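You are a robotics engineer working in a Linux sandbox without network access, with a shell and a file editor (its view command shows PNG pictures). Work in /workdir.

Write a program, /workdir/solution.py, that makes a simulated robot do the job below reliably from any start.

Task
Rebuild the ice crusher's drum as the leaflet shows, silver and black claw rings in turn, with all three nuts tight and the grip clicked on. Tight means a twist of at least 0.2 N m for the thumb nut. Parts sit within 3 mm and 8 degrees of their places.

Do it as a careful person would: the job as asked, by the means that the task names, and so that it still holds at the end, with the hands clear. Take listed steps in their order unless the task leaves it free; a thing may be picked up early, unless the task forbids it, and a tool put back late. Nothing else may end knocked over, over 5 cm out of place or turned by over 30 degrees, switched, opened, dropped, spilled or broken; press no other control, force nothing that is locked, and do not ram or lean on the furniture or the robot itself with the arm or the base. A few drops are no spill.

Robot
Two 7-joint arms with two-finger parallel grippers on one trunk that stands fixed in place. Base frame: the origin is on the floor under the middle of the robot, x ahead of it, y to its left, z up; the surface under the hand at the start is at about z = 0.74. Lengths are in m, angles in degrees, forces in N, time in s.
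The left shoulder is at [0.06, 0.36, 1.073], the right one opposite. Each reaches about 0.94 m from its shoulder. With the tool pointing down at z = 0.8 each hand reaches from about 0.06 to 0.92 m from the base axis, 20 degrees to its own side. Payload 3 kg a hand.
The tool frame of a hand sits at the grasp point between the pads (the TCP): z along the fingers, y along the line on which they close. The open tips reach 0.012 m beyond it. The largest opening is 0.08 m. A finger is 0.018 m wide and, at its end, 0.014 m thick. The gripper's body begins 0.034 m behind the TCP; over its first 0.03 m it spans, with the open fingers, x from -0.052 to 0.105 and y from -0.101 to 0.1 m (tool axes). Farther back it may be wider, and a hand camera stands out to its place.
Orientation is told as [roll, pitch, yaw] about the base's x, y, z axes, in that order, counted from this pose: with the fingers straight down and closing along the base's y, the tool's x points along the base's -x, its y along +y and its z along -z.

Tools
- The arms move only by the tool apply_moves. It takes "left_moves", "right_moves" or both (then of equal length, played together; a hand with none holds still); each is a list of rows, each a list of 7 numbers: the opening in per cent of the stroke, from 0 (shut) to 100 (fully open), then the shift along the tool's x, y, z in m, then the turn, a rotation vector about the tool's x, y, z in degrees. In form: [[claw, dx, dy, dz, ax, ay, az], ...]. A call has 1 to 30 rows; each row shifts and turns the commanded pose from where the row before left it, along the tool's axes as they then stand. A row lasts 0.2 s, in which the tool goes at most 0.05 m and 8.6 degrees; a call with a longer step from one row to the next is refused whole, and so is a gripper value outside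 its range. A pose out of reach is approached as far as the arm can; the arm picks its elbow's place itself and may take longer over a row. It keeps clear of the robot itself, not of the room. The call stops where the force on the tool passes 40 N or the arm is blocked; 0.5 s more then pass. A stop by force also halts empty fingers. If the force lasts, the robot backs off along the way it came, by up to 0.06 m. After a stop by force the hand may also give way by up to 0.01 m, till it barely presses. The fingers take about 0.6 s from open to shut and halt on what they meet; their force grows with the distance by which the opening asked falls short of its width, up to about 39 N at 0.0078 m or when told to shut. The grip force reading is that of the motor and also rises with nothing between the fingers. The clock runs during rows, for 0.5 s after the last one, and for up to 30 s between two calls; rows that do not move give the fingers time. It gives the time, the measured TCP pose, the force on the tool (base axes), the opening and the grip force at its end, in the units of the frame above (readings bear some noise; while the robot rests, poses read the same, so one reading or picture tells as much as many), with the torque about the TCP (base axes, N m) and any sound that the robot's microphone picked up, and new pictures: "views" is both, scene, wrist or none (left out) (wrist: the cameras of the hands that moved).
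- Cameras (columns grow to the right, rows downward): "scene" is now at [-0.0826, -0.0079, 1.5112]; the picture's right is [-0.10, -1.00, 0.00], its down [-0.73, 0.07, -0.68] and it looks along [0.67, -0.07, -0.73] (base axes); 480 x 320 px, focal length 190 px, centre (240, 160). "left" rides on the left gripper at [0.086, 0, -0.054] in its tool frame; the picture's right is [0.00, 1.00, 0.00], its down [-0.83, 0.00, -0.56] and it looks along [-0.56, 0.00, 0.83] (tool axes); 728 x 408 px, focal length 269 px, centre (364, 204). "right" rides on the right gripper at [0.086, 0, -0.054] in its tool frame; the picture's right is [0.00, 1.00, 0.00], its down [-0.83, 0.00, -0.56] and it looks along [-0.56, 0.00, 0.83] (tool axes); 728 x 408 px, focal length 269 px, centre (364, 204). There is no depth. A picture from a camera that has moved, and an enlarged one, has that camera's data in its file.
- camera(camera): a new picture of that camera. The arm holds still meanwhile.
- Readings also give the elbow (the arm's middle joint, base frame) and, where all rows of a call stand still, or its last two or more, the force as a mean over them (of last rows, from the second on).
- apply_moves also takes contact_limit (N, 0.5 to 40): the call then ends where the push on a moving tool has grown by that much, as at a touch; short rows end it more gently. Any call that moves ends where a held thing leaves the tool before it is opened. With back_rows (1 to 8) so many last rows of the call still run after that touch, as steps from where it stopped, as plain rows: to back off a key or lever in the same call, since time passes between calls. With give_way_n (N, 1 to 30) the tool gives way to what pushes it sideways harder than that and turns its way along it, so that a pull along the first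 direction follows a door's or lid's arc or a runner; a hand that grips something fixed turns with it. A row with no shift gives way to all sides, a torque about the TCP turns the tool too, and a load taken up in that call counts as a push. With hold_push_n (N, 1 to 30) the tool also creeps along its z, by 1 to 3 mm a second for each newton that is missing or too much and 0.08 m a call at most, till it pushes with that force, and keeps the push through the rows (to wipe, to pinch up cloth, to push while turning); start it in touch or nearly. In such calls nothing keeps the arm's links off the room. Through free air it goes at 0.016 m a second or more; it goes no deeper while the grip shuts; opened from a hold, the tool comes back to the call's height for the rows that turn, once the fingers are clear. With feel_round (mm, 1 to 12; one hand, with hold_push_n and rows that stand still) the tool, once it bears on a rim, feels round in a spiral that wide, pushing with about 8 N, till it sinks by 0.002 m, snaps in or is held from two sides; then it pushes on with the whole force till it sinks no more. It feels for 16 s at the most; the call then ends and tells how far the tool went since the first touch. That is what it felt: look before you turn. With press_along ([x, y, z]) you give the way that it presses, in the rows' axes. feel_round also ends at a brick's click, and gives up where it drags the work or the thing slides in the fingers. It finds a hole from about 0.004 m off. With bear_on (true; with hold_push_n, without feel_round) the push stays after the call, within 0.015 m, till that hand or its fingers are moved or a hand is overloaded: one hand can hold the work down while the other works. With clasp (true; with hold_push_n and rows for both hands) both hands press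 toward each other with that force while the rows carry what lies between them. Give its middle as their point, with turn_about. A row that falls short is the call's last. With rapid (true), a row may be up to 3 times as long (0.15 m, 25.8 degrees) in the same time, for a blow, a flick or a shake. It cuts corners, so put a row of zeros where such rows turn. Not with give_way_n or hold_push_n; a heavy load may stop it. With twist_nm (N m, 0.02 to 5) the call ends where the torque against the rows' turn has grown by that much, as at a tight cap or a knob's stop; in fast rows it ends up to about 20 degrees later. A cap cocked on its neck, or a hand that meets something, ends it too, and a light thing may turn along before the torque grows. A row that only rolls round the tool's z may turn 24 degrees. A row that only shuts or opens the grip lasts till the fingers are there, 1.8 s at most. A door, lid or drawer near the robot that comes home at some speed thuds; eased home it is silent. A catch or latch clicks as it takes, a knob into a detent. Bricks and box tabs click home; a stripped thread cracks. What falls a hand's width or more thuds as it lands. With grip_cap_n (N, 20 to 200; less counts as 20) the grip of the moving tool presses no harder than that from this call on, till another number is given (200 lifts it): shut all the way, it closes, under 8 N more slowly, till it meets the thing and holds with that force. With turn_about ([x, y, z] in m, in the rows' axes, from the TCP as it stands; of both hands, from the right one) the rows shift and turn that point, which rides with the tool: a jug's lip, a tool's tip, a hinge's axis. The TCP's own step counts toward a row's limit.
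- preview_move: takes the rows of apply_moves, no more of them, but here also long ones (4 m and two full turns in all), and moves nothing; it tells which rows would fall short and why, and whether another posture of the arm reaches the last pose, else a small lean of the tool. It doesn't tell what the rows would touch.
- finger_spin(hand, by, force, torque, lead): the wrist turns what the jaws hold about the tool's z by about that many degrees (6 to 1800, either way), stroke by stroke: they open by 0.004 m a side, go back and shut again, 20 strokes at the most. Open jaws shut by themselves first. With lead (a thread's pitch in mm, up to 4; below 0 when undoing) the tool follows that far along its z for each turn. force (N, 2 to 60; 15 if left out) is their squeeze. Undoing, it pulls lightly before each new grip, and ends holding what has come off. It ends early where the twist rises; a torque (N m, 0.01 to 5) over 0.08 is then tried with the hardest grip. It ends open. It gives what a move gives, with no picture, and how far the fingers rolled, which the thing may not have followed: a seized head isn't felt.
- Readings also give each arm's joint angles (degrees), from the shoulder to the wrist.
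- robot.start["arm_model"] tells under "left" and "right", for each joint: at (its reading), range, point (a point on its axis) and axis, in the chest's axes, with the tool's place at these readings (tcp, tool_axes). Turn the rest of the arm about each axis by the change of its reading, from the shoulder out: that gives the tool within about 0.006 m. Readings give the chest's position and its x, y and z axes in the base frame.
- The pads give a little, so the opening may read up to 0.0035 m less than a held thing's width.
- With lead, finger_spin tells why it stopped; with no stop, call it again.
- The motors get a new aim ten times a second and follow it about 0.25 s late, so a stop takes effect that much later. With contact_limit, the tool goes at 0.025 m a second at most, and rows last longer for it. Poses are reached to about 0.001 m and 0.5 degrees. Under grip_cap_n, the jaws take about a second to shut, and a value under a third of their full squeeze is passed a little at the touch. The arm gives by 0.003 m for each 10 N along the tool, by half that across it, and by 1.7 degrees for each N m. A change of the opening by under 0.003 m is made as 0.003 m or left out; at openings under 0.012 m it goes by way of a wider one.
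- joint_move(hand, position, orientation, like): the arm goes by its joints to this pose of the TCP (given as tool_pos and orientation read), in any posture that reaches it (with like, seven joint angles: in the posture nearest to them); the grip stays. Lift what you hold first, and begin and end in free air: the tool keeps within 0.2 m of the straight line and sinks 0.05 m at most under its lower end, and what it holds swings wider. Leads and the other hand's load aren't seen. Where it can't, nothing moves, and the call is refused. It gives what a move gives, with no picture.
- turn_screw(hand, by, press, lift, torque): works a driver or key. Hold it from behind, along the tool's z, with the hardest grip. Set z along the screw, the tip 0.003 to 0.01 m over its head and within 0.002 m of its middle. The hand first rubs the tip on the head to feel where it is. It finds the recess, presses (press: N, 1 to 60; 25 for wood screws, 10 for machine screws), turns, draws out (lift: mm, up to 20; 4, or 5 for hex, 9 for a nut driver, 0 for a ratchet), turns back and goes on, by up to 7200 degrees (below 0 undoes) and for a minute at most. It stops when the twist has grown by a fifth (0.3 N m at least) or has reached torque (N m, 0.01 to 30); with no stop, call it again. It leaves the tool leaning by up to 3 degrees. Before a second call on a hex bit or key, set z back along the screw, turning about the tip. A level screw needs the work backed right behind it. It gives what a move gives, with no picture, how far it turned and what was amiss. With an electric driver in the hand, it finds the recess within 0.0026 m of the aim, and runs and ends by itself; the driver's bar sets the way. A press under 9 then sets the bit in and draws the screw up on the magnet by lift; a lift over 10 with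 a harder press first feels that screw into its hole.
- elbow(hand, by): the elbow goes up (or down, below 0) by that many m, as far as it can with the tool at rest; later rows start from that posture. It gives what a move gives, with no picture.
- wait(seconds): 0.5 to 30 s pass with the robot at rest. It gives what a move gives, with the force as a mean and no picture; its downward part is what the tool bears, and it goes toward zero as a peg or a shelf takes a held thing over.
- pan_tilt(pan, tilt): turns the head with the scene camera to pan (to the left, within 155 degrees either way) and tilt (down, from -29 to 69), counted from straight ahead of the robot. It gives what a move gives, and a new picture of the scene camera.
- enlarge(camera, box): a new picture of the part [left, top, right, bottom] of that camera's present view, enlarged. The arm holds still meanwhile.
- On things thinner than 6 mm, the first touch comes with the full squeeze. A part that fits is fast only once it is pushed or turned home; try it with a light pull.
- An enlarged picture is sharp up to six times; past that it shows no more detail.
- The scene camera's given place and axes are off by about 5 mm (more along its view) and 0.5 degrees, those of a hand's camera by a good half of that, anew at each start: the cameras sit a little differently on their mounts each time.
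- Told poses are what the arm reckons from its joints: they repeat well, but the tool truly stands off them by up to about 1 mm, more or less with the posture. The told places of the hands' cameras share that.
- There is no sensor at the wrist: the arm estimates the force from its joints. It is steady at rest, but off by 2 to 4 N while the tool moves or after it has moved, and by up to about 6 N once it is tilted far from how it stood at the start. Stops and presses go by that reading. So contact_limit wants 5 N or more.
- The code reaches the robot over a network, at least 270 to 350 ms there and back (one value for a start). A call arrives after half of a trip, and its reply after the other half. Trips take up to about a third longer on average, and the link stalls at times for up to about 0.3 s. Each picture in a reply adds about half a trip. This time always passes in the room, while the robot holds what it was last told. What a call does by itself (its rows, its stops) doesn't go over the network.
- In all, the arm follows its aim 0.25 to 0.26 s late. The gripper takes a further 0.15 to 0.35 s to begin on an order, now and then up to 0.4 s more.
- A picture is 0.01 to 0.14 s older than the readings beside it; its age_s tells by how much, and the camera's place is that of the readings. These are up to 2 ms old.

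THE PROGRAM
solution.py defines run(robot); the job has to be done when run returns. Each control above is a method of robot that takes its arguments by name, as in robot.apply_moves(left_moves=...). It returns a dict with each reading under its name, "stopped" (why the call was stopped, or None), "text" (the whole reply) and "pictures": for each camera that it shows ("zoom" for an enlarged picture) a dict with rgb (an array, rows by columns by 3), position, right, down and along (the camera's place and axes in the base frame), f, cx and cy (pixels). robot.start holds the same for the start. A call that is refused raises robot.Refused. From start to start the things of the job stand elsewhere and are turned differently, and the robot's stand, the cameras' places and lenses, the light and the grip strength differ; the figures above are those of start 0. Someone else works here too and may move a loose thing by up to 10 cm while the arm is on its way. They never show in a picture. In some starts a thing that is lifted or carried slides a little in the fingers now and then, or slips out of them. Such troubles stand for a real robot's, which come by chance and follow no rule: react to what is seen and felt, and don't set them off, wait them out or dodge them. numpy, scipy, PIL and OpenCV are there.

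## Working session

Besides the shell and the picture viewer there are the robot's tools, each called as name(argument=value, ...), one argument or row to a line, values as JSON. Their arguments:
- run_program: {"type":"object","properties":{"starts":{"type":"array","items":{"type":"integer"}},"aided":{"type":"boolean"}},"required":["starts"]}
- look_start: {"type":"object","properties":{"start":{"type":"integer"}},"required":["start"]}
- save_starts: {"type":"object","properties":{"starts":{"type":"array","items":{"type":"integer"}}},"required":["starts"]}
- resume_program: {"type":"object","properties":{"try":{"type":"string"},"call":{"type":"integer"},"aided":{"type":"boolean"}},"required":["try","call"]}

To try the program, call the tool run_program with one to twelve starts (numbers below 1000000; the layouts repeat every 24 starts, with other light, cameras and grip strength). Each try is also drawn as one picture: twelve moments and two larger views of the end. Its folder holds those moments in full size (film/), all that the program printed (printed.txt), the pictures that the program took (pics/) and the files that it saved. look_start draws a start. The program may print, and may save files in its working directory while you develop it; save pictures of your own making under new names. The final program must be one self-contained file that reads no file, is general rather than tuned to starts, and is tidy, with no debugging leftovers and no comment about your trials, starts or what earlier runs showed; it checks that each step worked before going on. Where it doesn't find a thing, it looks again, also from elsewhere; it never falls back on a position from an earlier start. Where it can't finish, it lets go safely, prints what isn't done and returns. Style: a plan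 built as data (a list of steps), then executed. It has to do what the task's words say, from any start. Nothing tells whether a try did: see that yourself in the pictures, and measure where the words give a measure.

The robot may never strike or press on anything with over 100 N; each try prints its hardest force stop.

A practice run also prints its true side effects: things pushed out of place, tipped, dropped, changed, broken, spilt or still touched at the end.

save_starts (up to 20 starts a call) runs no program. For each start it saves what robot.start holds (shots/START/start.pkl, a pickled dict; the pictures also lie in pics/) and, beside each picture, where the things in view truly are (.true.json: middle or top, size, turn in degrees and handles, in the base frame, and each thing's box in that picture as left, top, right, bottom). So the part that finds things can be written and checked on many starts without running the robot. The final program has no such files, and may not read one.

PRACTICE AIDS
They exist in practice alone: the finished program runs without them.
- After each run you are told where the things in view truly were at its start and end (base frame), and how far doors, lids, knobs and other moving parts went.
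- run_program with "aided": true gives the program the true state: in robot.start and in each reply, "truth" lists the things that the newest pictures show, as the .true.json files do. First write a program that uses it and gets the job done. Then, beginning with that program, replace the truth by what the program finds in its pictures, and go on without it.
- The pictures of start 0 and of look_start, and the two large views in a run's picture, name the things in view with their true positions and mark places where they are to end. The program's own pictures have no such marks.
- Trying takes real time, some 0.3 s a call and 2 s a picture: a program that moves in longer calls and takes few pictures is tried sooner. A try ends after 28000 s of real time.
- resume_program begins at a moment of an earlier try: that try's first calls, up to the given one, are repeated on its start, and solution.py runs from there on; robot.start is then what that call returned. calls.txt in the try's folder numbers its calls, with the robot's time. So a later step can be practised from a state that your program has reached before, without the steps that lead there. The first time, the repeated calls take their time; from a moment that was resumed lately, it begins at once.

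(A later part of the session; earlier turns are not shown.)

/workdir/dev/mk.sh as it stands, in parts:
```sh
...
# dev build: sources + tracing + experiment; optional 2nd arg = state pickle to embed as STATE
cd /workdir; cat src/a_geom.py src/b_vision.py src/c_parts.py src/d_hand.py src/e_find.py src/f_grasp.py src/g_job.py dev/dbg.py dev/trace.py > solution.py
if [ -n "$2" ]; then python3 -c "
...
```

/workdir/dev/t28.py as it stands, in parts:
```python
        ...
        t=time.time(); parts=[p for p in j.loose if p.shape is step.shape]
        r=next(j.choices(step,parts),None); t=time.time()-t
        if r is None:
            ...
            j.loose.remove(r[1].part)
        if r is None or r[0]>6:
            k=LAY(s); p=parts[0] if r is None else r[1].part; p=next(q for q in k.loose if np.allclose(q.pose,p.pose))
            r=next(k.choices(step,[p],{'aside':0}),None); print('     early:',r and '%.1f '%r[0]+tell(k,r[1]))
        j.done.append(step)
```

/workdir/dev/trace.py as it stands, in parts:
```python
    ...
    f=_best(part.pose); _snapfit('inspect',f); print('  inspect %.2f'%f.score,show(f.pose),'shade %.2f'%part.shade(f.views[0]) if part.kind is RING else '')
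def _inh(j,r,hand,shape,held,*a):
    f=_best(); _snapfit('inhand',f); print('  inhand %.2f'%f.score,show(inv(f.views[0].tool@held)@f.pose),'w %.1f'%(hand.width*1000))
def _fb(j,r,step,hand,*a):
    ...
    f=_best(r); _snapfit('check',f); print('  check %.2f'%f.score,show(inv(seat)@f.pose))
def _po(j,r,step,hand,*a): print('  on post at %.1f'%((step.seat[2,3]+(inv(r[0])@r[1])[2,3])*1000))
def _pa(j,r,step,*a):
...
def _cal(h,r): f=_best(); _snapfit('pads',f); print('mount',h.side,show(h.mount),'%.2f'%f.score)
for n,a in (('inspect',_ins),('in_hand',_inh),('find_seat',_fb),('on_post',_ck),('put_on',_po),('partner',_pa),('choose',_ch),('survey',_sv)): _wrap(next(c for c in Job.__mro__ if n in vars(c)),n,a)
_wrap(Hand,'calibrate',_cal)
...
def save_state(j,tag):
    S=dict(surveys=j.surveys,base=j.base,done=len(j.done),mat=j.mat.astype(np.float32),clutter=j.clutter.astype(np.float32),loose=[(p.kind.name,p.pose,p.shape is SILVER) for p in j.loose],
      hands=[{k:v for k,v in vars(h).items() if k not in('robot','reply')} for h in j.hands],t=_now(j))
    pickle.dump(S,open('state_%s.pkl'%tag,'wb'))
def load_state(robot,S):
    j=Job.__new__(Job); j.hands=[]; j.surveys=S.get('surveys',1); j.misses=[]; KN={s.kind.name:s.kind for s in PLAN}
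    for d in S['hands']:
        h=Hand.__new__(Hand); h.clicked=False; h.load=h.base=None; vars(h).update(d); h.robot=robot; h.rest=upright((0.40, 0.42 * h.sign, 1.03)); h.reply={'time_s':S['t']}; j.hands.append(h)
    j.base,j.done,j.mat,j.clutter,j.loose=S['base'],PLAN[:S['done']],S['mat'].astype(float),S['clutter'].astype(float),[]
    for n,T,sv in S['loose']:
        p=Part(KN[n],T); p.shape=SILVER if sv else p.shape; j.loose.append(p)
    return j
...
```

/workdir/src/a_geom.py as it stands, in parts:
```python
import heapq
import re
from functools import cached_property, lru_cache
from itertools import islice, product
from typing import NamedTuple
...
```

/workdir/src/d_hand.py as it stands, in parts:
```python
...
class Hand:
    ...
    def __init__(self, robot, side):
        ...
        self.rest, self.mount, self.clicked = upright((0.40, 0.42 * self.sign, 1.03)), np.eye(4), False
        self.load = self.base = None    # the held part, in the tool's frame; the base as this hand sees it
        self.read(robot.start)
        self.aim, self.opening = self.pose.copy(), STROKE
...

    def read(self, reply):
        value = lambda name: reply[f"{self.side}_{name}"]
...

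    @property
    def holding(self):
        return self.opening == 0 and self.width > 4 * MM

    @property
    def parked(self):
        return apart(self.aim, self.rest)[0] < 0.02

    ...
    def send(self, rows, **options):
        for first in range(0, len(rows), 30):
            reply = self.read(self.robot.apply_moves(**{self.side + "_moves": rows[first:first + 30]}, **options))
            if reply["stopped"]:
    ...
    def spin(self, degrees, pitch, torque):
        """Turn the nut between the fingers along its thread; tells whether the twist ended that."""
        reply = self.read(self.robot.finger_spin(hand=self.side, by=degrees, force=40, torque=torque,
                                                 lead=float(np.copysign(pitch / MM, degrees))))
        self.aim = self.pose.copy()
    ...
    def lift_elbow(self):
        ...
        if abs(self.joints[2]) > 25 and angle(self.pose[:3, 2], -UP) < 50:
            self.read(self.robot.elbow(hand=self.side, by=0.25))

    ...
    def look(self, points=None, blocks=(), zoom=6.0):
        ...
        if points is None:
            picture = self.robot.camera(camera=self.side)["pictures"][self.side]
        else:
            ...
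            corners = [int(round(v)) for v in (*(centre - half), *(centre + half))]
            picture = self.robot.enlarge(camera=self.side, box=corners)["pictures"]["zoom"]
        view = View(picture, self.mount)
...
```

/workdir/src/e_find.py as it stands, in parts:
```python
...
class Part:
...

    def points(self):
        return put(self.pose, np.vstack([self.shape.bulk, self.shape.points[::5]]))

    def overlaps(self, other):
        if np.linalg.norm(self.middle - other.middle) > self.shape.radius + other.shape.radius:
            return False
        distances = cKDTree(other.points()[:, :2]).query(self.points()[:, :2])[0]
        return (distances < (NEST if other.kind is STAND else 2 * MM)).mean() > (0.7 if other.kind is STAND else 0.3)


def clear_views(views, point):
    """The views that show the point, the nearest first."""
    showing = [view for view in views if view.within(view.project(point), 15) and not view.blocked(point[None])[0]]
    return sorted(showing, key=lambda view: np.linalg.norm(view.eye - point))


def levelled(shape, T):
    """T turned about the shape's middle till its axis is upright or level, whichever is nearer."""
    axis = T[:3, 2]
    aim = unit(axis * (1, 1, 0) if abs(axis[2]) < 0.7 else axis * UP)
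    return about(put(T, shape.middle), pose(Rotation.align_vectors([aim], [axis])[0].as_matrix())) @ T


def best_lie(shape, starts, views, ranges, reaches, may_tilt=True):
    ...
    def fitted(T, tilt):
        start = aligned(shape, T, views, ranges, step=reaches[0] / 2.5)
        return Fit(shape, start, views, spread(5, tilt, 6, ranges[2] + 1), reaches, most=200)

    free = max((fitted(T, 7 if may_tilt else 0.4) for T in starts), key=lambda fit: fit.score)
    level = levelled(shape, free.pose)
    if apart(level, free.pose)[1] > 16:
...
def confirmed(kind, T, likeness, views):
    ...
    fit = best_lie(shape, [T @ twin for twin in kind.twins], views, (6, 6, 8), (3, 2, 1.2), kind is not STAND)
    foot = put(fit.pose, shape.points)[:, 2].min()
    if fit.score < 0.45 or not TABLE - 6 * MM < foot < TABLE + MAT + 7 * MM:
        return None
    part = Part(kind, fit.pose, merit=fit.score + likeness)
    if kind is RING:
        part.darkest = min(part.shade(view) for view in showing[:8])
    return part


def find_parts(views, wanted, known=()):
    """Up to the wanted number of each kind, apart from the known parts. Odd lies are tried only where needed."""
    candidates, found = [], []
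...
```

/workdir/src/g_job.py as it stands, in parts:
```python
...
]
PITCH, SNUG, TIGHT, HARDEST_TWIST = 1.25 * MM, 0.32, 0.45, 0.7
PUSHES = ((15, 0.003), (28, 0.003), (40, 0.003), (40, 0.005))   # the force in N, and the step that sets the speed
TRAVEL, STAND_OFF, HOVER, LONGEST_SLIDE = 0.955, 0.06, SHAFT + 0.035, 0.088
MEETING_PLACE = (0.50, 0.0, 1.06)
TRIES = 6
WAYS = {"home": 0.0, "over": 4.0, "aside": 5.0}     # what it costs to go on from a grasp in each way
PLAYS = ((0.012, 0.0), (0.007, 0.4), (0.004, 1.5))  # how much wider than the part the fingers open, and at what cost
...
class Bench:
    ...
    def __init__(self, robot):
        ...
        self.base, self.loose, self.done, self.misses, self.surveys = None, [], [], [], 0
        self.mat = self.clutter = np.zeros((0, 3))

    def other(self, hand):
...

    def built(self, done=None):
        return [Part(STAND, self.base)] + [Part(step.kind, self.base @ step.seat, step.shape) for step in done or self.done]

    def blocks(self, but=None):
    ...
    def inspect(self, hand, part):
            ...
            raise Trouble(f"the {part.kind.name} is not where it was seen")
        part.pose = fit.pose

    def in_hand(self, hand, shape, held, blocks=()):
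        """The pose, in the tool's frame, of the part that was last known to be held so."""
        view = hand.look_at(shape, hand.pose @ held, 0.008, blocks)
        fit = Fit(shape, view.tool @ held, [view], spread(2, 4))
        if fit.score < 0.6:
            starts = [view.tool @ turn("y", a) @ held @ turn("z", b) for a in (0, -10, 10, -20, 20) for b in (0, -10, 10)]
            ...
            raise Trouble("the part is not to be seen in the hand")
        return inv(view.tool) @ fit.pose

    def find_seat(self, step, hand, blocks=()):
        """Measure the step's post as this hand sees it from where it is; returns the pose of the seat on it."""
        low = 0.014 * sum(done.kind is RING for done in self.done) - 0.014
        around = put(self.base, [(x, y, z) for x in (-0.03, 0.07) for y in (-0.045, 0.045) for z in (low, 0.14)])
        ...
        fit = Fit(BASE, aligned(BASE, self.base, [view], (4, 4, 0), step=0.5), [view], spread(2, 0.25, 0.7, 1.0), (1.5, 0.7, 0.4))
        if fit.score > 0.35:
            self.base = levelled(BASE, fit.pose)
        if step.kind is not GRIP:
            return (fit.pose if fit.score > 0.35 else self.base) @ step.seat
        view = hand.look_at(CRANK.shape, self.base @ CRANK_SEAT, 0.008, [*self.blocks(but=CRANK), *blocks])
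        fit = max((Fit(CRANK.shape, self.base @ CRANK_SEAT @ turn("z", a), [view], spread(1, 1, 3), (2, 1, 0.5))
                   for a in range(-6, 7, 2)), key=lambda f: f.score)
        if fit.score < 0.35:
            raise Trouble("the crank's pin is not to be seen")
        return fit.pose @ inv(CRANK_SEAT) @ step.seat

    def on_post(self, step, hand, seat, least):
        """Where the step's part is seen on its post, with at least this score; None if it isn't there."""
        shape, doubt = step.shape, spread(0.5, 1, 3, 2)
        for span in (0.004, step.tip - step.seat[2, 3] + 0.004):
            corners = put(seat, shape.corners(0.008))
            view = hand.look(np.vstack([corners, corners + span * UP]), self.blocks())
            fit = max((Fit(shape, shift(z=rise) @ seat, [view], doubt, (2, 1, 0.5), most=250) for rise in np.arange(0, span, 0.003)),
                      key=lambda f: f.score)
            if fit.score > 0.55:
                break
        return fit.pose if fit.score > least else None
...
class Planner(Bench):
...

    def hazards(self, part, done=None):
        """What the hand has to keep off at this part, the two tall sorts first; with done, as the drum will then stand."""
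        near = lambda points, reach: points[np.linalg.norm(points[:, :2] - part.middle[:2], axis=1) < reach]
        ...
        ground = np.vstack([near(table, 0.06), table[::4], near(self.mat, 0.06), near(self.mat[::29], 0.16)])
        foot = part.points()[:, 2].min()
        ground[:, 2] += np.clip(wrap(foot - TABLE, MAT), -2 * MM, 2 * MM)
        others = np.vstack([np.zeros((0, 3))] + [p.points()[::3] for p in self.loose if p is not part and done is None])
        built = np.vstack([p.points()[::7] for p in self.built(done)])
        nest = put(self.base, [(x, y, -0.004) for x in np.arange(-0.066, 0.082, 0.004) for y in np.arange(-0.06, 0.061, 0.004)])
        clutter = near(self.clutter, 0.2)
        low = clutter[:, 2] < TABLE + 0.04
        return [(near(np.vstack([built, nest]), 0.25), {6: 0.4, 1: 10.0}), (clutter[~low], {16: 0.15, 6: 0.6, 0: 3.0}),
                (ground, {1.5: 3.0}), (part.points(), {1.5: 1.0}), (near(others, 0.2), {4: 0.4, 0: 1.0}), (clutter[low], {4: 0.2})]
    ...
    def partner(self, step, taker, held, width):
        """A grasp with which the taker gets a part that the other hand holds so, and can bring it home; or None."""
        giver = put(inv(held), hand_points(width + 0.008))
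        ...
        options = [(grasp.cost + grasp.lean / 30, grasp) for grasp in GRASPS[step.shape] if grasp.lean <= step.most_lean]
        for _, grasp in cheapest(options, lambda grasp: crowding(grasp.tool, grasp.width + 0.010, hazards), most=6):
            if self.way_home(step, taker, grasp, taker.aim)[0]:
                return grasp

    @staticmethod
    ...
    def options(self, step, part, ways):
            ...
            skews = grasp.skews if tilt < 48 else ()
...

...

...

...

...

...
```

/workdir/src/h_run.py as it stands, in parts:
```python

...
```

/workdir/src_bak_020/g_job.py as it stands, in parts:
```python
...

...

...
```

View /workdir/dev/m.png

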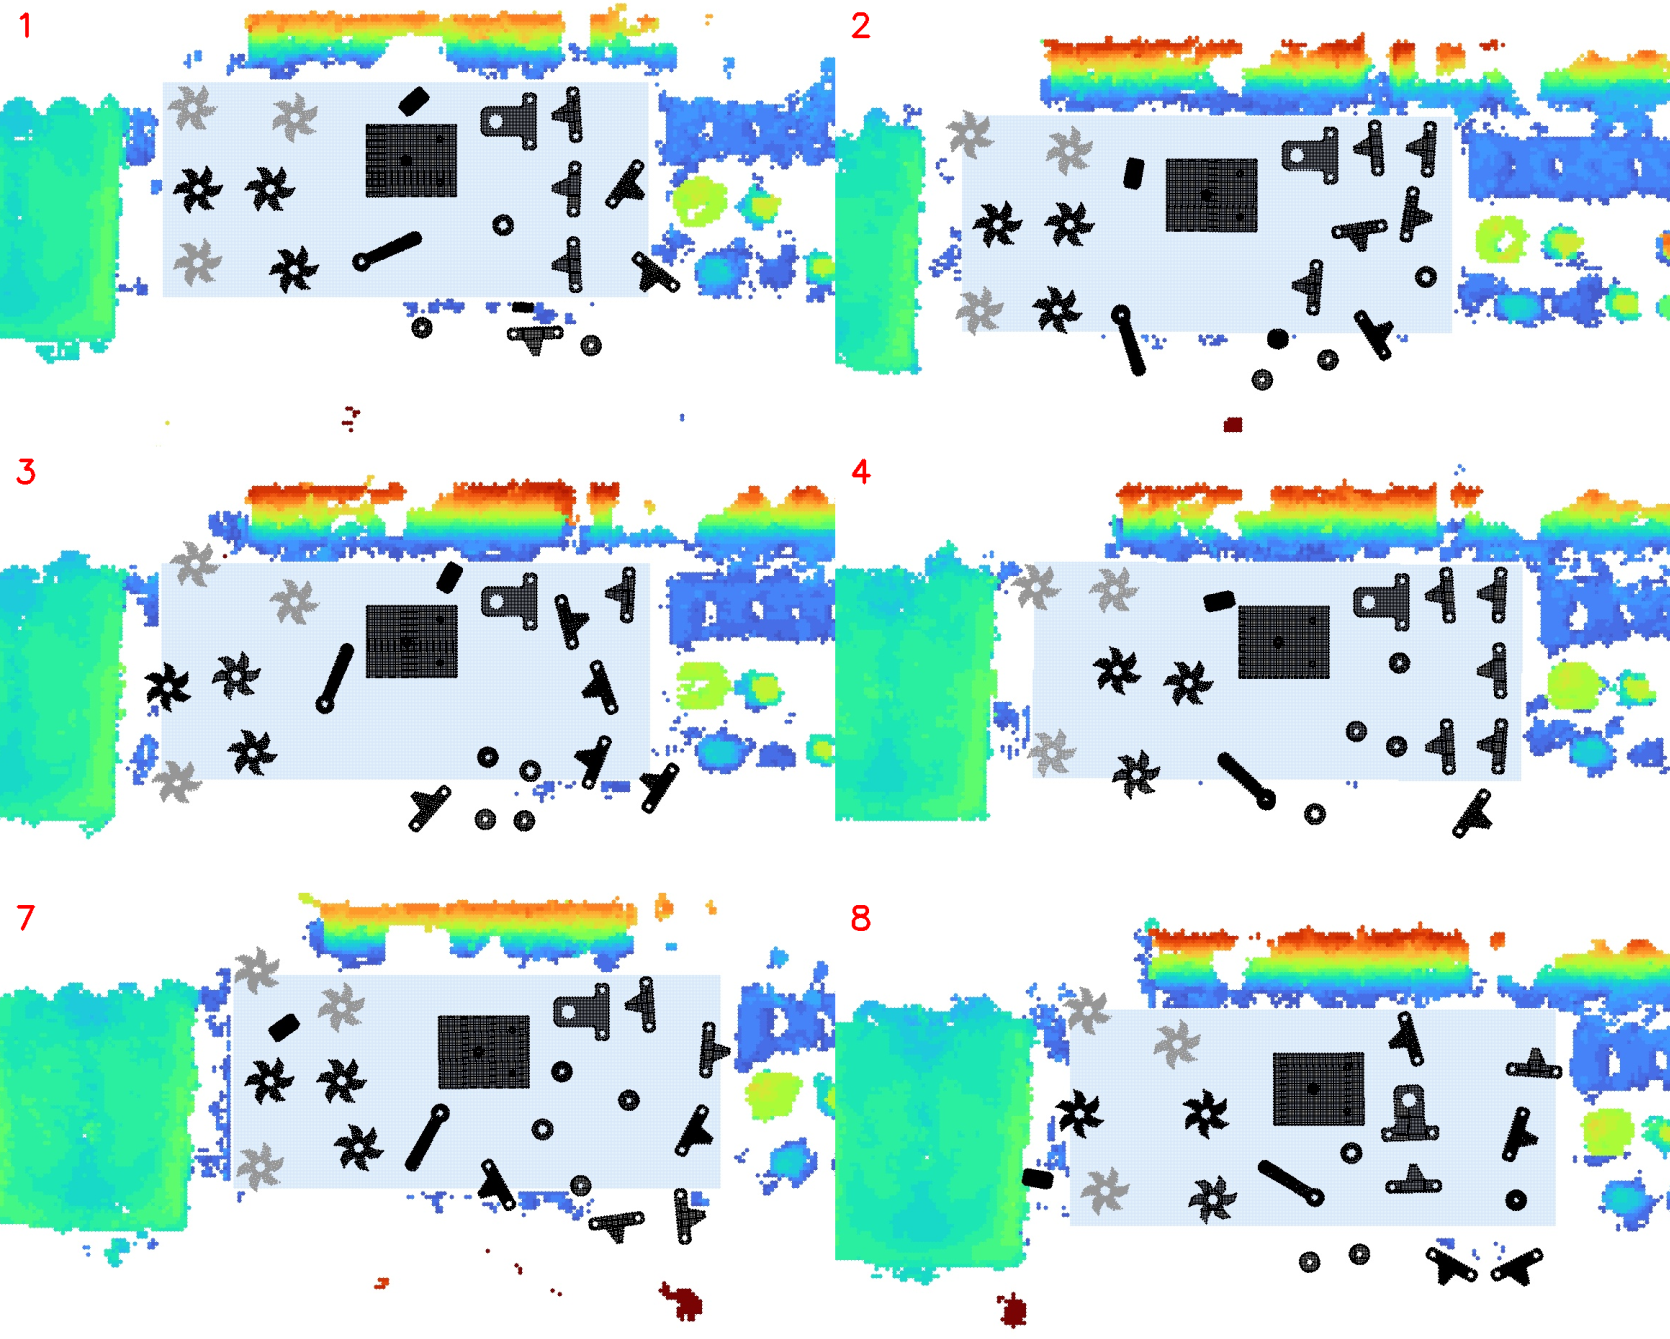

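```bash
cd /workdir && python3 - <<'EOF'
import re
def sub(path, old, new, count=1):
    s=open(path).read(); assert s.count(old)>=1, (path, old); open(path,'w').write(s.replace(old,new) if count==0 else s.replace(old,new,count))

# ---- hand
H='src/d_hand.py'
sub(H,'''        self.load = self.base = None    # the held part, in the tool's frame; the base as this hand sees it
''','''        self.load = None    # the part last taken, with its pose in the tool's frame
        self.heights = []   # at which this hand's camera has seen the base
''')
sub(H,'''    def read(self, reply):''','''    def call(self, control, **arguments):
        try:
            return getattr(self.robot, control)(**arguments)
        except self.robot.Refused as refusal:
            raise Trouble(f"{control} was refused: {refusal}") from None

    def read(self, reply):''')
sub(H,'''    @property
    def parked(self):''','''    @property
    def carried(self):
        """Where the held part is."""
        return self.pose @ self.load.pose

    @property
    def parked(self):''')
sub(H,'''self.read(self.robot.apply_moves(**{self.side + "_moves": rows[first:first + 30]}, **options))''','''self.read(self.call("apply_moves", **{self.side + "_moves": rows[first:first + 30]}, **options))''')
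sub(H,'''self.read(self.robot.finger_spin(hand=self.side, by=degrees, force=40, torque=torque,
                                                 lead=float(np.copysign(pitch / MM, degrees))))''','''self.read(self.call("finger_spin", hand=self.side, by=degrees, force=40, torque=torque,
                                    lead=float(np.copysign(pitch / MM, degrees))))''')
sub(H,'''self.read(self.robot.elbow(hand=self.side, by=0.25))''','''self.read(self.call("elbow", hand=self.side, by=0.25))''')
sub(H,'''self.robot.camera(camera=self.side)''','''self.call("camera", camera=self.side)''')
sub(H,'''self.robot.enlarge(camera=self.side, box=corners)''','''self.call("enlarge", camera=self.side, box=corners)''')

# ---- finding
E='src/e_find.py'
sub(E,'''    def points(self):
        return put(self.pose, np.vstack([self.shape.bulk, self.shape.points[::5]]))
''','''    def points(self):
        return put(self.pose, np.vstack([self.shape.bulk, self.shape.points[::5]]))

    @property
    def foot(self):
        points = put(self.pose, self.shape.points)
        return points[points[:, 2].argmin()]

    def settle(self):
        """Stand the part on the table or on the mat. A round one is spun till its x axis is level."""
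        foot = self.foot[2]
        if foot < TABLE + MAT + 8 * MM:
            self.pose = shift(z=TABLE + MAT * (foot > TABLE + MAT / 2) - foot) @ self.pose
        if self.kind.period == ROUND:
            across = np.cross(UP, self.pose[:3, 2])
            self.pose = self.pose @ turn("z", heading((across if across @ across > 0.02 else (1, 0, 0)) @ self.pose[:3, :3]))
''')
sub(E,'''def levelled(shape, T):
    """T turned about the shape's middle till its axis is upright or level, whichever is nearer."""
    axis = T[:3, 2]
    aim = unit(axis * (1, 1, 0) if abs(axis[2]) < 0.7 else axis * UP)
    return about(put(T, shape.middle), pose(Rotation.align_vectors([aim], [axis])[0].as_matrix())) @ T
''','''def levelled(T, pivot, may_lie=True):
    """T turned about the pivot till its axis is upright or, if it may and that is nearer, level."""
    axis = T[:3, 2]
    aim = unit(axis * (1, 1, 0) if may_lie and abs(axis[2]) < 0.7 else np.copysign(UP, axis[2]))
    return about(pivot, pose(Rotation.align_vectors([aim], [axis])[0].as_matrix())) @ T
''')
sub(E,'''spread(5, tilt, 6, ranges[2] + 1)''','''spread(5, tilt, 6, ranges[2] + 0.4)''')
sub(E,'''    level = levelled(shape, free.pose)''','''    level = levelled(free.pose, put(free.pose, shape.middle))''')
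sub(E,'''    foot = put(fit.pose, shape.points)[:, 2].min()
    if fit.score < 0.45 or not TABLE - 6 * MM < foot < TABLE + MAT + 7 * MM:
        return None
    part = Part(kind, fit.pose, merit=fit.score + likeness)
    if kind is RING:
        part.darkest = min(part.shade(view) for view in showing[:8])
    return part''','''    part = Part(kind, fit.pose, merit=fit.score + likeness)
    if fit.score < 0.45 or not TABLE - 6 * MM < part.foot[2] < TABLE + MAT + 7 * MM:
        return None
    if kind is RING:
        part.darkest = min(part.shade(view) for view in showing[:8])
    if kind is not STAND:
        part.settle()
    return part''')

# ---- job
G='src/g_job.py'
s=open(G).read()
head=s[:s.index('class Handler(Planner):')]
open(G,'w').write(head)
sub(G,'''PITCH, SNUG, TIGHT, HARDEST_TWIST = 1.25 * MM, 0.32, 0.45, 0.7''','''PITCH, SNUG, TIGHT = 1.25 * MM, 0.32, 0.48''')
sub(G,'''WAYS = {"home": 0.0, "over": 4.0, "aside": 5.0} ''','''WAYS = {"home": 0.0, "over": 4.0, "aside": 3.0} ''')
sub(G,'''        self.mat = self.clutter = np.zeros((0, 3))
''','''        self.nest = None    # where the base belongs, while it is out of its nest
        self.mat = self.clutter = np.zeros((0, 3))
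''')
sub(G,'''    def built(self, done=None):
        return [Part(STAND, self.base)] + [Part(step.kind, self.base @ step.seat, step.shape) for step in done or self.done]
''','''    def built(self):
        return [Part(STAND, self.base)] + [Part(step.kind, self.base @ step.seat, step.shape) for step in self.done]

    def nest_points(self):
        top = [(x, y, -0.004) for x in np.arange(-0.066, 0.082, 0.004) for y in np.arange(-0.06, 0.061, 0.004)]
        return put(self.base if self.nest is None else self.nest, top)
''')
sub(G,'''        part.pose = fit.pose

    def in_hand(self, hand, shape, held, blocks=()):
        """The pose, in the tool's frame, of the part that was last known to be held so."""
        view =''','''        part.pose = fit.pose
        part.settle()

    def in_hand(self, hand, blocks=()):
        """Measure how the hand's load sits in the fingers."""
        shape, held = hand.load.shape, hand.load.pose
        view =''')
sub(G,'''        return inv(view.tool) @ fit.pose

    def find_seat(self, step, hand, blocks=()):
        """Measure the step's post as this hand sees it from where it is; returns the pose of the seat on it."""
        low =''','''        hand.load.pose = inv(view.tool) @ fit.pose

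    def find_base(self, hand, blocks=()):
        """The base as this hand sees it from where it is. One picture tells little of depth, so its height is averaged."""
        low =''')
sub(G,'''        if fit.score > 0.35:
            self.base = levelled(BASE, fit.pose)
        if step.kind is not GRIP:
            return (fit.pose if fit.score > 0.35 else self.base) @ step.seat
''','''        if fit.score < 0.35:
            return self.base
        hand.heights.append(fit.pose[2, 3])
        ray = put(fit.pose, (0, 0, RODS)) - view.eye
        base = shift(*ray / ray[2] * (np.mean(hand.heights) - fit.pose[2, 3])) @ fit.pose
        self.base = levelled(base, put(base, (0, 0, RODS)))
        return base

    def find_seat(self, step, hand, blocks=()):
        """Measure the step's post; returns the pose of the seat on it."""
        base = self.find_base(hand, blocks)
        if step.kind is not GRIP:
            return base @ step.seat
''')
sub(G,'''for a in range(-6, 7, 2)), key''','''for a in range(-14, 15, 2)), key''')
sub(G,'''            fit = max((Fit(shape, shift(z=rise) @ seat, [view], doubt, (2, 1, 0.5), most=250) for rise in np.arange(0, span, 0.003)),
                      key=lambda f: f.score)''','''            fit = max((Fit(shape, shift(z=rise) @ seat, [view], doubt, (2, 1, 0.5), most=250)
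                       for rise in np.arange(-0.002, span, 0.002)), key=lambda f: f.score)''')
sub(G,'''    def hazards(self, part, done=None):
        """What the hand has to keep off at this part, the two tall sorts first; with done, as the drum will then stand."""''','''    def hazards(self, part):
        """What the hand has to keep off at this part, the two tall sorts first."""''')
sub(G,'''        foot = part.points()[:, 2].min()
        ground[:, 2] += np.clip(wrap(foot - TABLE, MAT), -2 * MM, 2 * MM)
        others = np.vstack([np.zeros((0, 3))] + [p.points()[::3] for p in self.loose if p is not part and done is None])
        built = np.vstack([p.points()[::7] for p in self.built(done)])
        nest = put(self.base, [(x, y, -0.004) for x in np.arange(-0.066, 0.082, 0.004) for y in np.arange(-0.06, 0.061, 0.004)])
''','''        others = np.vstack([self.nest_points()] + [p.points()[::3] for p in self.loose if p is not part])
        built = np.vstack([self.nest_points()] + [p.points()[::7] for p in self.built()])
''')
sub(G,'''(near(np.vstack([built, nest]), 0.25), {6: 0.4, 1: 10.0})''','''(near(built, 0.25), {7: 0.3, 2.5: 10.0})''')
sub(G,'''        """A grasp with which the taker gets a part that the other hand holds so, and can bring it home; or None."""''','''        """The cost and the grasp with which the taker gets a part that the other hand holds so, and can bring it home."""''')
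sub(G,'''        for _, grasp in cheapest(options, lambda grasp: crowding(grasp.tool, grasp.width + 0.010, hazards), most=6):
            if self.way_home(step, taker, grasp, taker.aim)[0]:
                return grasp
''','''        for cost, grasp in cheapest(options, lambda grasp: crowding(grasp.tool, grasp.width + 0.010, hazards), most=6):
            if self.way_home(step, taker, grasp, taker.aim)[0]:
                return cost, grasp
        return np.inf, None
''')
sub(G,'''            onward = {"home" if grasp.lean <= step.most_lean else "over", "aside"} & set(ways)
''','''            rights = abs(grasp.tool[2, 1]) < 0.1 if step.kind is NUT else grasp.lean <= 60 and step.kind is not GRIP
            direct = "home" if grasp.lean <= step.most_lean else "over"
            onward = {way: ways[way] * (1 if rights or way == direct else 3) + grasp.lean / 30 * (way == "home")
                      for way in (direct, "aside") if way in ways}
''')
sub(G,'''                        yield (cost + extra + ways[way] + (grasp.lean / 30 if way == "home" else 0),
                               Choice(part, hand, grasp, skew, play, way))''','''                        yield cost + extra + onward[way], Choice(part, hand, grasp, skew, play, way)''')
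sub(G,'''    def choices(self, step, parts, ways=WAYS, done=None):''','''    def choices(self, step, parts, ways):''')
sub(G,'''self.hazards(part, done) for part''','''self.hazards(part) for part''')
sub(G,'''                if not once((taker, *held[:3, 2:].round(4).flat), self.partner, step, taker, held, choice.grasp.width):
                    return [], np.inf
''','''                return [], once((taker, *held[:3, 2:].round(4).flat), self.partner, step, taker, held, choice.grasp.width)[0] / 2
''')
sub(G,'''    def choose(self, step, parts, ways=WAYS):''','''    def choose(self, step, parts, ways):''')
open(G,'a').write('''# ---------------------------------------------------------------- taking hold

class Handler(Planner):
    """Picks parts up, passes them from hand to hand and sets them down."""

    def grip(self, choice):
        """Bring the open fingers round a part and shut them; backs off again where that fails."""
        part, hand, grasp, tool = choice.part, choice.hand, choice.grasp, choice.tool
        hand.move(tool @ shift(z=-STAND_OFF), opening=choice.opening, settle=1)
        for _ in range(2):
            if not hand.move(tool, contact_limit=8, step=0.01, settle=1):
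                break
        least, most = grasp.width - 4.5 * MM, max(grasp.width, choice.opening - choice.play) + 4.5 * MM
        if apart(hand.pose, tool)[0] > 3 * MM or not least < hand.jaws(0) < most:
            self.misses.append(tool)
            hand.jaws(choice.opening)
            hand.move(tool @ shift(z=-STAND_OFF), step=0.02)
            raise Trouble(f"the fingers did not get hold of the {part.kind.name}")
        hand.load = Part(part.kind, inv(hand.pose) @ tool @ inv(grasp.tool), part.shape)

    def take(self, step, choice, ways):
        """Look at the chosen part from near by and pick it up; returns the choice by which that was done in the end."""
        part, hazards = choice.part, self.hazards(choice.part)[:3]
        for looks_left in (2, 1, 0):
            planned, cost = choice.tool, crowding(choice.tool, choice.opening, hazards)
            self.go(choice.hand, planned @ shift(z=-STAND_OFF), max(choice.opening, 0.045))
            self.inspect(choice.hand, part)
            as_planned = np.less(apart(choice.tool, planned), (0.008, 7)).all()
            if as_planned and crowding(choice.tool, choice.opening, hazards) < cost + 2 or not looks_left:
                break
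            choice = self.choose(step, [part], ways)
            if choice is None:
                raise Trouble(f"there is no way to take the {part.kind.name}")
        self.grip(choice)
        lifted = shift(z=0.008) @ choice.tool
        if part in self.loose:
            self.loose.remove(part)
            choice.hand.move(lifted, lifted @ shift(z=-STAND_OFF), step=0.02)
        if not choice.hand.holding:
            raise Trouble(f"the {part.kind.name} has left the fingers")
        return choice

    def hand_over(self, step, giver):
        """Pass the part to the other hand, which takes it the right way up. Returns that hand."""
        taker, load = self.other(giver), giver.load
        self.travel(giver, raised(giver.aim))
        self.in_hand(giver, self.blocks())
        load.pose = self.offered(step, load.pose)
        _, grasp = self.partner(step, taker, load.pose, giver.width)
        if grasp is None:
            raise Trouble("the other hand cannot get at the part")
        across = Rotation.align_vectors([(0, giver.sign, 0)], [grasp.tool[:3, 2] - load.pose[2, :3]])[0].as_matrix()
        places = [shift(*MEETING_PLACE) @ turn("y", a) @ pose(across) @ shift(*-grasp.tool[:3, 3]) for a in range(0, 360, 15)]
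        for place in sorted(places, key=lambda T: giver.effort(T @ inv(load.pose)) ** 2 + taker.effort(T @ grasp.tool) ** 2)[:8]:
            offer, ready = place @ inv(load.pose), place @ grasp.tool @ shift(z=-STAND_OFF)
            aside = shift(y=0.1 * taker.sign) @ ready
            if giver.reaches(raised(giver.aim, offer), offer):
                self.travel(giver, offer)
                if taker.reaches(aside, ready, place @ grasp.tool):
                    break
        else:
            raise Trouble("the hands cannot meet")
        self.travel(taker, aside, max(grasp.width + 0.010, 0.045))
        self.in_hand(giver)
        told = giver.carried
        taker.move(told @ grasp.tool @ shift(z=-STAND_OFF), settle=1)
        taker.load = Part(load.kind, inv(taker.pose) @ told, load.shape)
        self.in_hand(taker, giver.fingers())
        if apart(taker.carried, told)[0] < 4 * MM:
            told = shift(*gap(taker.carried, told)[:3] / 2) @ told
        self.grip(Choice(Part(load.kind, told, load.shape), taker, grasp, 0, 0.010, "home"))
        giver.jaws(giver.width + 0.008)
        giver.move(giver.aim @ shift(z=-0.08), step=0.02)
        giver.move(shift(y=0.06 * giver.sign) @ giver.aim)
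        return taker

    def free_spot(self, hand, radius):
        """A place on the mat with room for a thing of this radius, well away from the base's nest."""
        nest = self.nest_points()
        things = np.vstack([part.points()[::3] for part in self.loose + self.built()] + [self.clutter, nest])
        spots, on_mat = self.mat[::7], cKDTree(self.mat[:, :2])
        off_edge = np.max([on_mat.query(spots[:, :2] + side)[0] for side in ngon(radius + 0.01, 8)], axis=0)
        room = np.minimum(cKDTree(things[:, :2]).query(spots[:, :2])[0], radius + 0.05)
        from_nest = np.minimum(np.linalg.norm(spots - nest.mean(0), axis=1), radius + 0.17)
        from_arm = np.linalg.norm(spots[:, :2] - (0.55, 0.1 * hand.sign), axis=1)
        return spots[(room + 0.3 * from_nest - 2 * off_edge - 0.1 * from_arm).argmax()]

    def set_down(self, hand):
        """Put what the hand holds on a free place of the mat, as level as the hand allows. Returns that part."""
        kind, shape = hand.load.kind, hand.load.shape
        self.travel(hand, raised(hand.aim))
        with suppress(Trouble):
            self.in_hand(hand, self.load_blocks(hand))
        spot, options = self.free_spot(hand, min(shape.radius, 0.082)), []
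        for spin, lean in product(range(0, 360, 30), range(-45, 46, 15)):
            part = Part(kind, upright(spot, spin) @ turn("y", lean) @ hand.load.pose, shape)
            part.pose = shift(*spot - (*part.middle[:2], part.foot[2])) @ part.pose
            tilt, tool = apart(levelled(part.pose, spot, kind is GRIP), part.pose)[1], part.pose @ inv(hand.load.pose)
            swing = abs(hand.unwound(tool) - hand.unwound(hand.aim))
            options.append((tilt / 12 + abs(lean) / 45 + swing / 300 + hand.effort(tool), tool))
        hazards = self.hazards(part)
        tools = cheapest(options, lambda tool: crowding(tool, hand.width + 0.012, hazards[:3] + hazards[4:]))
        tool = next((T for _, T in tools if hand.reaches(raised(T), T)), None)
        if tool is None:
            raise Trouble(f"there is no place for the {kind.name}")
        self.go(hand, shift(z=0.04) @ tool)
        for _ in range(2):
            if hand.holding and hand.pose[2, 3] > tool[2, 3] + 3 * MM:
                hand.move(shift(z=-3 * MM) @ tool, contact_limit=7, step=0.004, settle=1)
        part.pose = hand.carried
        part.pose = levelled(part.pose, part.foot, kind is GRIP)
        hand.jaws(hand.width + 0.012)
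        hand.move(hand.aim @ shift(z=-STAND_OFF), step=0.02, settle=1)
        if kind is STAND:
            self.base = shift(z=self.base[2, 3] - part.pose[2, 3]) @ part.pose
        else:
            part.settle()
            self.loose.append(part)
        return part

    def lower(self, hand, lowest, enough):
        """Lower the hand toward this pose, coaxing its load where it catches; tells whether it got low enough."""
        def wiggle():
            hand.push(8, *(about(hand.carried[:3, 3], turn("z", a)) @ hand.aim for a in (4, -4, 0)), twist_nm=0.4)

        for coax in (None, lambda: hand.push(10), wiggle, lambda: hand.push(10, feel_round=2)):
            if coax:
                coax()
                lowest = shift(z=lowest[2, 3] - hand.pose[2, 3]) @ hand.pose
            hand.move(lowest, step=0.005, contact_limit=8, settle=1)
            if not hand.holding:
                raise Trouble(f"the {hand.load.kind.name} has left the fingers")
            if hand.carried[2, 3] < enough:
                return True
        return False

    def load_blocks(self, hand):
        """What may hide the hand's load: the drum's parts, which ride on it if it is the base."""
        if hand.load.kind is STAND:
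            return [(step.shape, hand.carried @ step.seat) for step in self.done]
        return self.blocks()

    def hold_base(self):
        """Take the base by its shaft, or by the nut on it, and measure that hold. Returns the hand."""
        built = [step.name for step in self.done]
        height, width = (0.139 if "crank" in built else 0.120), (26.7 if "thumb nut" in built else 8.3) * MM
        grasps, home = [Grasp(upright((0, 0, height), a), width, 0, 0, ()) for a in ALONG_X], self.nest_points().mean(0)
        hand = self.hands[int(home[1] < 0)]
        grasp = min(grasps, key=lambda grasp: hand.effort(self.base @ grasp.tool))
        self.go(hand, self.base @ grasp.tool @ shift(z=-STAND_OFF), 0.045)
        self.find_base(hand)
        self.grip(Choice(Part(STAND, self.base), hand, grasp, 0, 0.012, "aside"))
        self.in_hand(hand, self.load_blocks(hand))
        return hand

    def unnest(self):
        """Lift the base out of its nest, with all that is on it, and stand it on the mat."""
        hand = self.hold_base()
        self.nest = hand.carried
        self.set_down(hand)

    def renest(self):
        """Put the base back into its nest."""
        hand = self.hold_base()
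        for _ in range(3):
            self.go(hand, shift(z=0.03) @ self.nest @ inv(hand.load.pose))
            self.in_hand(hand, self.load_blocks(hand))
            if self.lower(hand, shift(z=-2 * MM) @ self.nest @ inv(hand.load.pose), self.nest[2, 3] + 2 * MM):
                self.base, self.nest = levelled(self.nest, self.nest[:3, 3]), None
                hand.jaws(hand.width + 0.012)
                hand.move(hand.aim @ shift(z=-STAND_OFF), step=0.02, settle=1)
                return
        raise Trouble("the base does not go back into its nest")

    def by_nest(self, parts):
        nest = cKDTree(self.nest_points()[:, :2])
        return [part for part in parts if part in self.loose and nest.query(part.middle[:2])[0] < 0.09]

    def pick(self, step, parts):
        """Take one of the parts and get it into a hold that is fit to bring it home. Returns the hand that has it."""
        if not parts:
            raise Trouble(f"no {step.kind.name} for it is to be seen")
        ways = WAYS if parts[0] in self.loose else {"home": 0.0}
        for _ in range(5):
            hemmed_in = self.by_nest(parts)
            if self.nest is not None and not hemmed_in:
                self.renest()
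            if self.nest is not None:
                parts, ways = hemmed_in, {"aside": 0.0}
            choice = self.choose(step, parts, ways)
            if self.nest is None and hemmed_in and (choice is None or len(self.misses) > 1 and choice.part in hemmed_in):
                self.unnest()
            elif choice is None:
                break
            else:
                choice = self.take(step, choice, ways)
                if choice.onward != "aside":
                    return choice.hand if choice.onward == "home" else self.hand_over(step, choice.hand)
                parts, ways = [self.set_down(choice.hand)], WAYS
        raise Trouble(f"there is no way to take the {step.kind.name}")

    def let_go(self):
        """Get both hands empty and out of the way."""
        for hand in sorted(self.hands, key=lambda h: h.holding):
            if not hand.holding and not hand.parked:
                hand.move(hand.aim @ shift(z=-0.05), step=0.02)
            for _ in range(3):
                try:
                    if hand.holding:
                        self.set_down(hand)
                    self.park(hand)
                    break
                except Trouble:
                    hand.move(raised(hand.aim))
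                    hand.lift_elbow()


# ---------------------------------------------------------------- putting in place

class Job(Handler):
    """Carries out the steps of the plan."""

    def put_on(self, step, hand):
        """Thread the held part on its post and lower it as far as the hand can go. Returns its seat."""
        bottom = step.seat[2, 3] + step.shape.low[2]
        for _ in range(3):
            tool = self.seated(step, hand, hand.load.pose, hand.pose)
            self.go(hand, shift(z=HOVER - bottom) @ tool)
            self.in_hand(hand, self.blocks())
            seat = self.find_seat(step, hand, [(step.shape, hand.carried)])
            spin = heading((inv(seat) @ tool @ hand.load.pose)[:3, 0])
            tool = seat @ turn("z", spin - wrap(spin, step.kind.period)) @ inv(hand.load.pose)
            lowest = shift(z=self.release_height(tool, hand.width + 0.006) + 0.5 * MM) @ tool
            hand.move(shift(z=step.tip - bottom + 0.005) @ tool, step=0.02, contact_limit=12, settle=1)
            if self.lower(hand, lowest, seat[2, 3] - step.seat[2, 3] + step.threaded + 1 * MM):
                return seat
        raise Trouble("it does not go on its post")

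    def withdraw(self, step, hand):
        """Let go of the part on its post and lift the hand clear."""
        if hand.holding:
            hand.jaws(hand.width + 0.006)
        clear = self.base[2, 3] + max(HOVER, step.seat[2, 3] + 0.06) + 0.02
        hand.move(shift(z=max(0.0, clear - hand.aim[2, 3])) @ hand.aim, settle=1)

    def slide(self, step, hand, seat, part):
        """The part slides home by itself."""
        self.withdraw(step, hand)

    def press(self, step, hand, seat, part):
        """Push the part home with the finger ends, harder each time. The grip has to click; the bush makes no sound."""
        self.withdraw(step, hand)
        top = put(seat, step.shape.high * UP) + 0.012 * UP
        tool = upright(top, spin_and_lean(hand.aim)[0])
        self.travel(hand, shift(z=max(0.06, hand.aim[2, 3] - top[2])) @ tool,
                    0.016 if step.tip > step.seat[2, 3] + step.shape.high[2] else 0.0)
        hand.move(shift(z=part[2, 3] - seat[2, 3] + 0.004) @ tool, step=0.02, contact_limit=10, settle=1)
        clicked = lambda: step.kind is GRIP and any(either.clicked for either in self.hands)
        for newtons, speed in PUSHES:
            hand.move(shift(z=-0.035) @ tool, step=speed, contact_limit=newtons)
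            if clicked() or step.kind is BUSH and newtons == 40 and hand.pose[2, 3] < top[2] + 3 * MM:
                break
        self.withdraw(step, hand)
        if step.kind is GRIP and not clicked():
            raise Trouble("it has not clicked")

    def screw(self, step, hand, seat, part):
        """Run the nut down till the twist rises, and tighten it. Tells whether it was felt to come tight."""
        def spin(degrees, torque):
            sunk = seat[2, 3] + 0.0145 - hand.pose[2, 3]
            if sunk > 1 * MM and not hand.holding:
                hand.move(shift(z=sunk) @ hand.pose)
            return hand.spin(degrees, PITCH, torque)

        if not hand.holding:
            nut = Part(NUT, upright(part[:3, 3], spin_and_lean(hand.aim)[0]) @ inv(DOWN))
            choice = Choice(nut, hand, Grasp(upright((0, 0, 0.0145)), 26.7 * MM, 0, 0, ()), 0, 0.012, "home")
            self.travel(hand, shift(z=STAND_OFF) @ choice.tool, choice.opening)
            self.grip(choice)
            if part[2, 3] > seat[2, 3] + OFF_SEAT:
                hand.spin(-720, PITCH, TIGHT)
                hand.jaws(0)
                hand.push(8)
        tight = False
        for _ in range(3):
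            if tight or not any(spin(1800, SNUG) for _ in range(4)):
                break
            tight = spin(200, TIGHT) or spin(90, SNUG)
        self.withdraw(step, hand)
        return tight

    def attempt(self, step, afresh):
        """One try at a step; afresh, it first looks at the post and, if need be, at the whole table."""
        part, stuck = None, []
        if afresh and self.base is not None:
            place = put(self.base @ step.seat, (0, 0, 0))
            hand = self.hands[int(place[1] < 0)]
            self.go(hand, upright((*place[:2], self.base[2, 3] + 0.22)), 0.05)
            seat = self.find_seat(step, hand)
            part = self.on_post(step, hand, seat, 0.5)
        if part is None and (afresh or not self.surveys):
            self.survey()
        if part is not None and step.finish == "slide" and part[2, 3] > seat[2, 3] + OFF_SEAT:
            part, stuck = None, [Part(step.kind, part, step.shape)]
        if part is None:
            hand = self.pick(step, stuck or [loose for loose in self.loose if loose.shape is step.shape])
            seat, part = self.put_on(step, hand), hand.carried
        felt_home = getattr(self, step.finish)(step, hand, seat, part)
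        part = self.on_post(step, hand, seat, 0.5 if felt_home else 0.35)
        if not felt_home if part is None else part[2, 3] > seat[2, 3] + OFF_SEAT:
            raise Trouble("it is not on its seat")

    def do(self, step):
        """Carry out one step, in several tries if need be."""
        self.misses = []
        for hand in self.hands:
            hand.clicked = False
        for number in range(TRIES):
            try:
                self.attempt(step, afresh=number > 0)
                self.done.append(step)
                return
            except Trouble as trouble:
                print(f"{step.name}: {trouble}")
                self.let_go()
        raise Trouble(f"the {step.name} could not be put in place")
''')
sub(G,'''MEETING_PLACE = ''','''OFF_SEAT = 2.5 * MM
MEETING_PLACE = ''')
sub('src/a_geom.py','import re\n','import re\nfrom contextlib import suppress\n')
open('src/h_run.py','w').write('''

def run(robot):
    job = Job(robot)
    try:
        job.calibrate()
        for step in PLAN:
            job.do(step)
        print("The drum is rebuilt.")
    except Trouble as trouble:
        print(f"Stopped: {trouble}. Not done: {', '.join(step.name for step in PLAN[len(job.done):])}.")
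        if job.nest is not None:
            with suppress(Trouble):
                job.renest()
    job.let_go()
''')
import shutil; shutil.copy('src/h_run.py','dev/full.py')
T='dev/trace.py'
sub(T,'''def _inh(j,r,hand,shape,held,*a):
    f=_best(); _snapfit('inhand',f); print('  inhand %.2f'%f.score,show(inv(f.views[0].tool@held)@f.pose),'w %.1f'%(hand.width*1000))''','''_held=[None]
def _inh(j,r,hand,*a):
    f=_best(); _snapfit('inhand',f); print('  inhand %.2f'%f.score,show(inv(f.views[0].tool)@f.pose@inv(_held[0])),'w %.1f'%(hand.width*1000))
_ih=Bench.in_hand
def _ih2(j,hand,*a): _held[0]=hand.load.pose; return _ih(j,hand,*a)
Bench.in_hand=_ih2''')
sub(T,'''def _po(j,r,step,hand,*a): print('  on post at %.1f'%((step.seat[2,3]+(inv(r[0])@r[1])[2,3])*1000))''','''def _po(j,r,step,hand,*a): print('  on post at %.1f'%((step.seat[2,3]+(inv(r)@hand.carried)[2,3])*1000))
def _sd(j,r,hand): print('%.0fs set down'%_now(j),r.kind.name,show(r.pose),'tool',show(hand.pose@DOWN))
def _hb(j,r): print('%.0fs holds base'%_now(j),show(r.carried),r.force)
def _rn(j,r): print('%.0fs renested'%_now(j),show(j.base))''')
sub(T,'''('partner',_pa),''','''('set_down',_sd),('hold_base',_hb),('renest',_rn),''')
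sub(T,'''j.misses=[];''','''j.misses=[]; j.nest=S.get('nest');''')
sub(T,'''S=dict(surveys=j.surveys,''','''S=dict(nest=j.nest,surveys=j.surveys,''')
sub(T,'''k not in('robot','reply')''','''k not in('robot','reply','load')''')
sub(T,'''h.load=h.base=None;''','''h.load=None; h.heights=[];''')
sub(T,'''p.shape=SILVER if sv else p.shape; j.loose''','''p.shape=SILVER if sv else p.shape; p.settle(); j.loose''')
EOF
dev/mk.sh full.py && sed -i 's/j.choices(step,parts)/j.choices(step,parts,WAYS)/' dev/t28.py && python3 - <<'EOF'
s=open('/workdir/dev/t28.py').read()
i=s.index("        if r is None or r[0]>6:"); k=s.index("        j.done.append")
open('/workdir/dev/t28.py','w').write(s[:i]+s[k:])
EOF
cd dev && (python3 t28.py 0 1 2 3 4 5 > /tmp/a.txt 2>&1 & python3 t28.py 6 7 8 9 10 11 > /tmp/b.txt 2>&1; wait; cat /tmp/a.txt /tmp/b.txt | sed 's/  */ /g')
```

```text
===== 0 [708. -36. 766.]
silver ring 5 cost 3.8 0s left home at [561. 309. 770.] spin 76 [10. -7.] in part [ 2. 3. 18.] lean 30 skew 0 w 26 open 38 crowd 1.1
bush cost 4.3 0s right over at [475. -77. 754.] spin 75 [ 0. -0.] in part [-0. 0. -1.] lean 180 skew 0 w 28 open 40 crowd 0.0
grip cost 6.9 220s right over at [626. 60. 768.] spin 109 [-22. -8.] in part [ 0. 4. 15.] lean 60 skew 0 w 22 open 34 crowd 0.0
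===== 1 [757. 16. 768.]
comb 5 cost 3.3 3s right home at [ 702. -272. 766.] spin 130 [ 0. -0.] in part [ 0. 27. 14.] lean 0 skew -15 w 16 open 33 crowd 0.0
comb 6 cost 4.2 1s right home at [ 602. -331. 766.] spin -38 [0. 0.] in part [ 0. 0. 14.] lean 0 skew 0 w 76 open 80 crowd 0.1
thumb nut cost 5.3 1s right aside at [ 553. -146. 759.] spin -3 [-0. -0.] in part [0. 5. 6.] lean 90 skew 0 w 27 open 39 crowd 2.1
grip NONE 20s [839. 5. 763.]
===== 2 [709. 65. 764.]
thumb nut cost 4.7 1s right aside at [507. -36. 762.] spin 166 [ 7. -13.] in part [ 1. 5. 14.] lean 30 skew 0 w 27 open 39 crowd 0.7
grip cost 7.9 12s left over at [739. 168. 774.] spin -100 [-15. 3.] in part [-3. 11. 20.] lean 90 skew 0 w 40 open 52 crowd 1.3
===== 3 [709. 16. 764.]
grip NONE 18s [797. -44. 764.]
===== 4 [708. -36. 765.]
grip cost 10.1 16s left over at [763. 62. 770.] spin -120 [-14. 8.] in part [0. 7. 4.] lean 105 skew -42 w 22 open 58 crowd 1.1
===== 5 [708. 67. 767.]
silver ring 5 cost 5.6 0s left home at [508. 393. 768.] spin -38 [18. 5.] in part [-2. -3. 18.] lean 30 skew 0 w 26 open 38 crowd 3.0
comb 6 cost 3.2 1s right home at [ 704. -257. 771.] spin 13 [ 0. -0.] in part [ 0. 27. 19.] lean 0 skew 15 w 16 open 33 crowd 1.3
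thumb nut cost 9.0 1s right aside at [ 777. -287. 759.] spin -103 [16. 4.] in part [ 1. 2. 14.] lean 15 skew 0 w 27 open 39 crowd 4.4
grip cost 8.9 16s left over at [761. 177. 769.] spin -122 [-4. 3.] in part [ 0. 5. 12.] lean 90 skew 0 w 22 open 34 crowd 3.8
===== 6 [708. -33. 767.]
second rod nut cost 5.5 2s right aside at [511. -49. 763.] spin 165 [10. -3.] in part [ 2. 6. 13.] lean 45 skew 0 w 27 open 39 crowd 1.7
crank cost 3.9 1s left home at [690. 66. 773.] spin -131 [-11. 10.] in part [-2. -2. 21.] lean 15 skew 0 w 24 open 36 crowd 1.4
thumb nut cost 5.9 1s right aside at [ 511. -129. 762.] spin -14 [10. -8.] in part [ 1. 5. 12.] lean 45 skew 0 w 27 open 39 crowd 2.0
grip cost 4.9 2s left over at [626. 91. 767.] spin -104 [-13. 3.] in part [ 0. 3. 11.] lean 105 skew 0 w 22 open 34 crowd 0.0
===== 7 [759. -85. 765.]
silver ring 5 cost 4.3 0s left home at [873. 224. 770.] spin -14 [-7. -9.] in part [ 2. 3. 18.] lean 30 skew 0 w 26 open 38 crowd 1.2
grip cost 4.6 17s left over at [788. 192. 768.] spin -54 [0. 0.] in part [ 0. 5. 12.] lean 90 skew 0 w 22 open 34 crowd 0.0
===== 8 [707. -84. 767.]
grip cost 13.4 51s left aside at [580. 286. 758.] spin -100 [29. -5.] in part [ 0. 6. 33.] lean 60 skew 0 w 22 open 34 crowd 2.9
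===== 9 [710. -85. 765.]
grip cost 7.9 11s left over at [598. 244. 774.] spin -85 [15. 1.] in part [ 3. 11. 20.] lean 90 skew -15 w 40 open 58 crowd 0.4
===== 10 [708. 64. 766.]
comb 6 cost 3.5 1s right home at [ 651. -246. 771.] spin 41 [ 0. -0.] in part [ 0. 33. 19.] lean 0 skew 0 w 16 open 28 crowd 1.3
grip cost 5.2 80s left over at [647. 263. 766.] spin -92 [-0. 0.] in part [ 0. 3. 12.] lean 90 skew 0 w 22 open 34 crowd 0.0
===== 11 [707. 67. 764.]
grip cost 5.0 86s left over at [569. 292. 767.] spin -115 [-3. 2.] in part [ 0. 3. 12.] lean 90 skew 0 w 22 open 34 crowd 0.0
```

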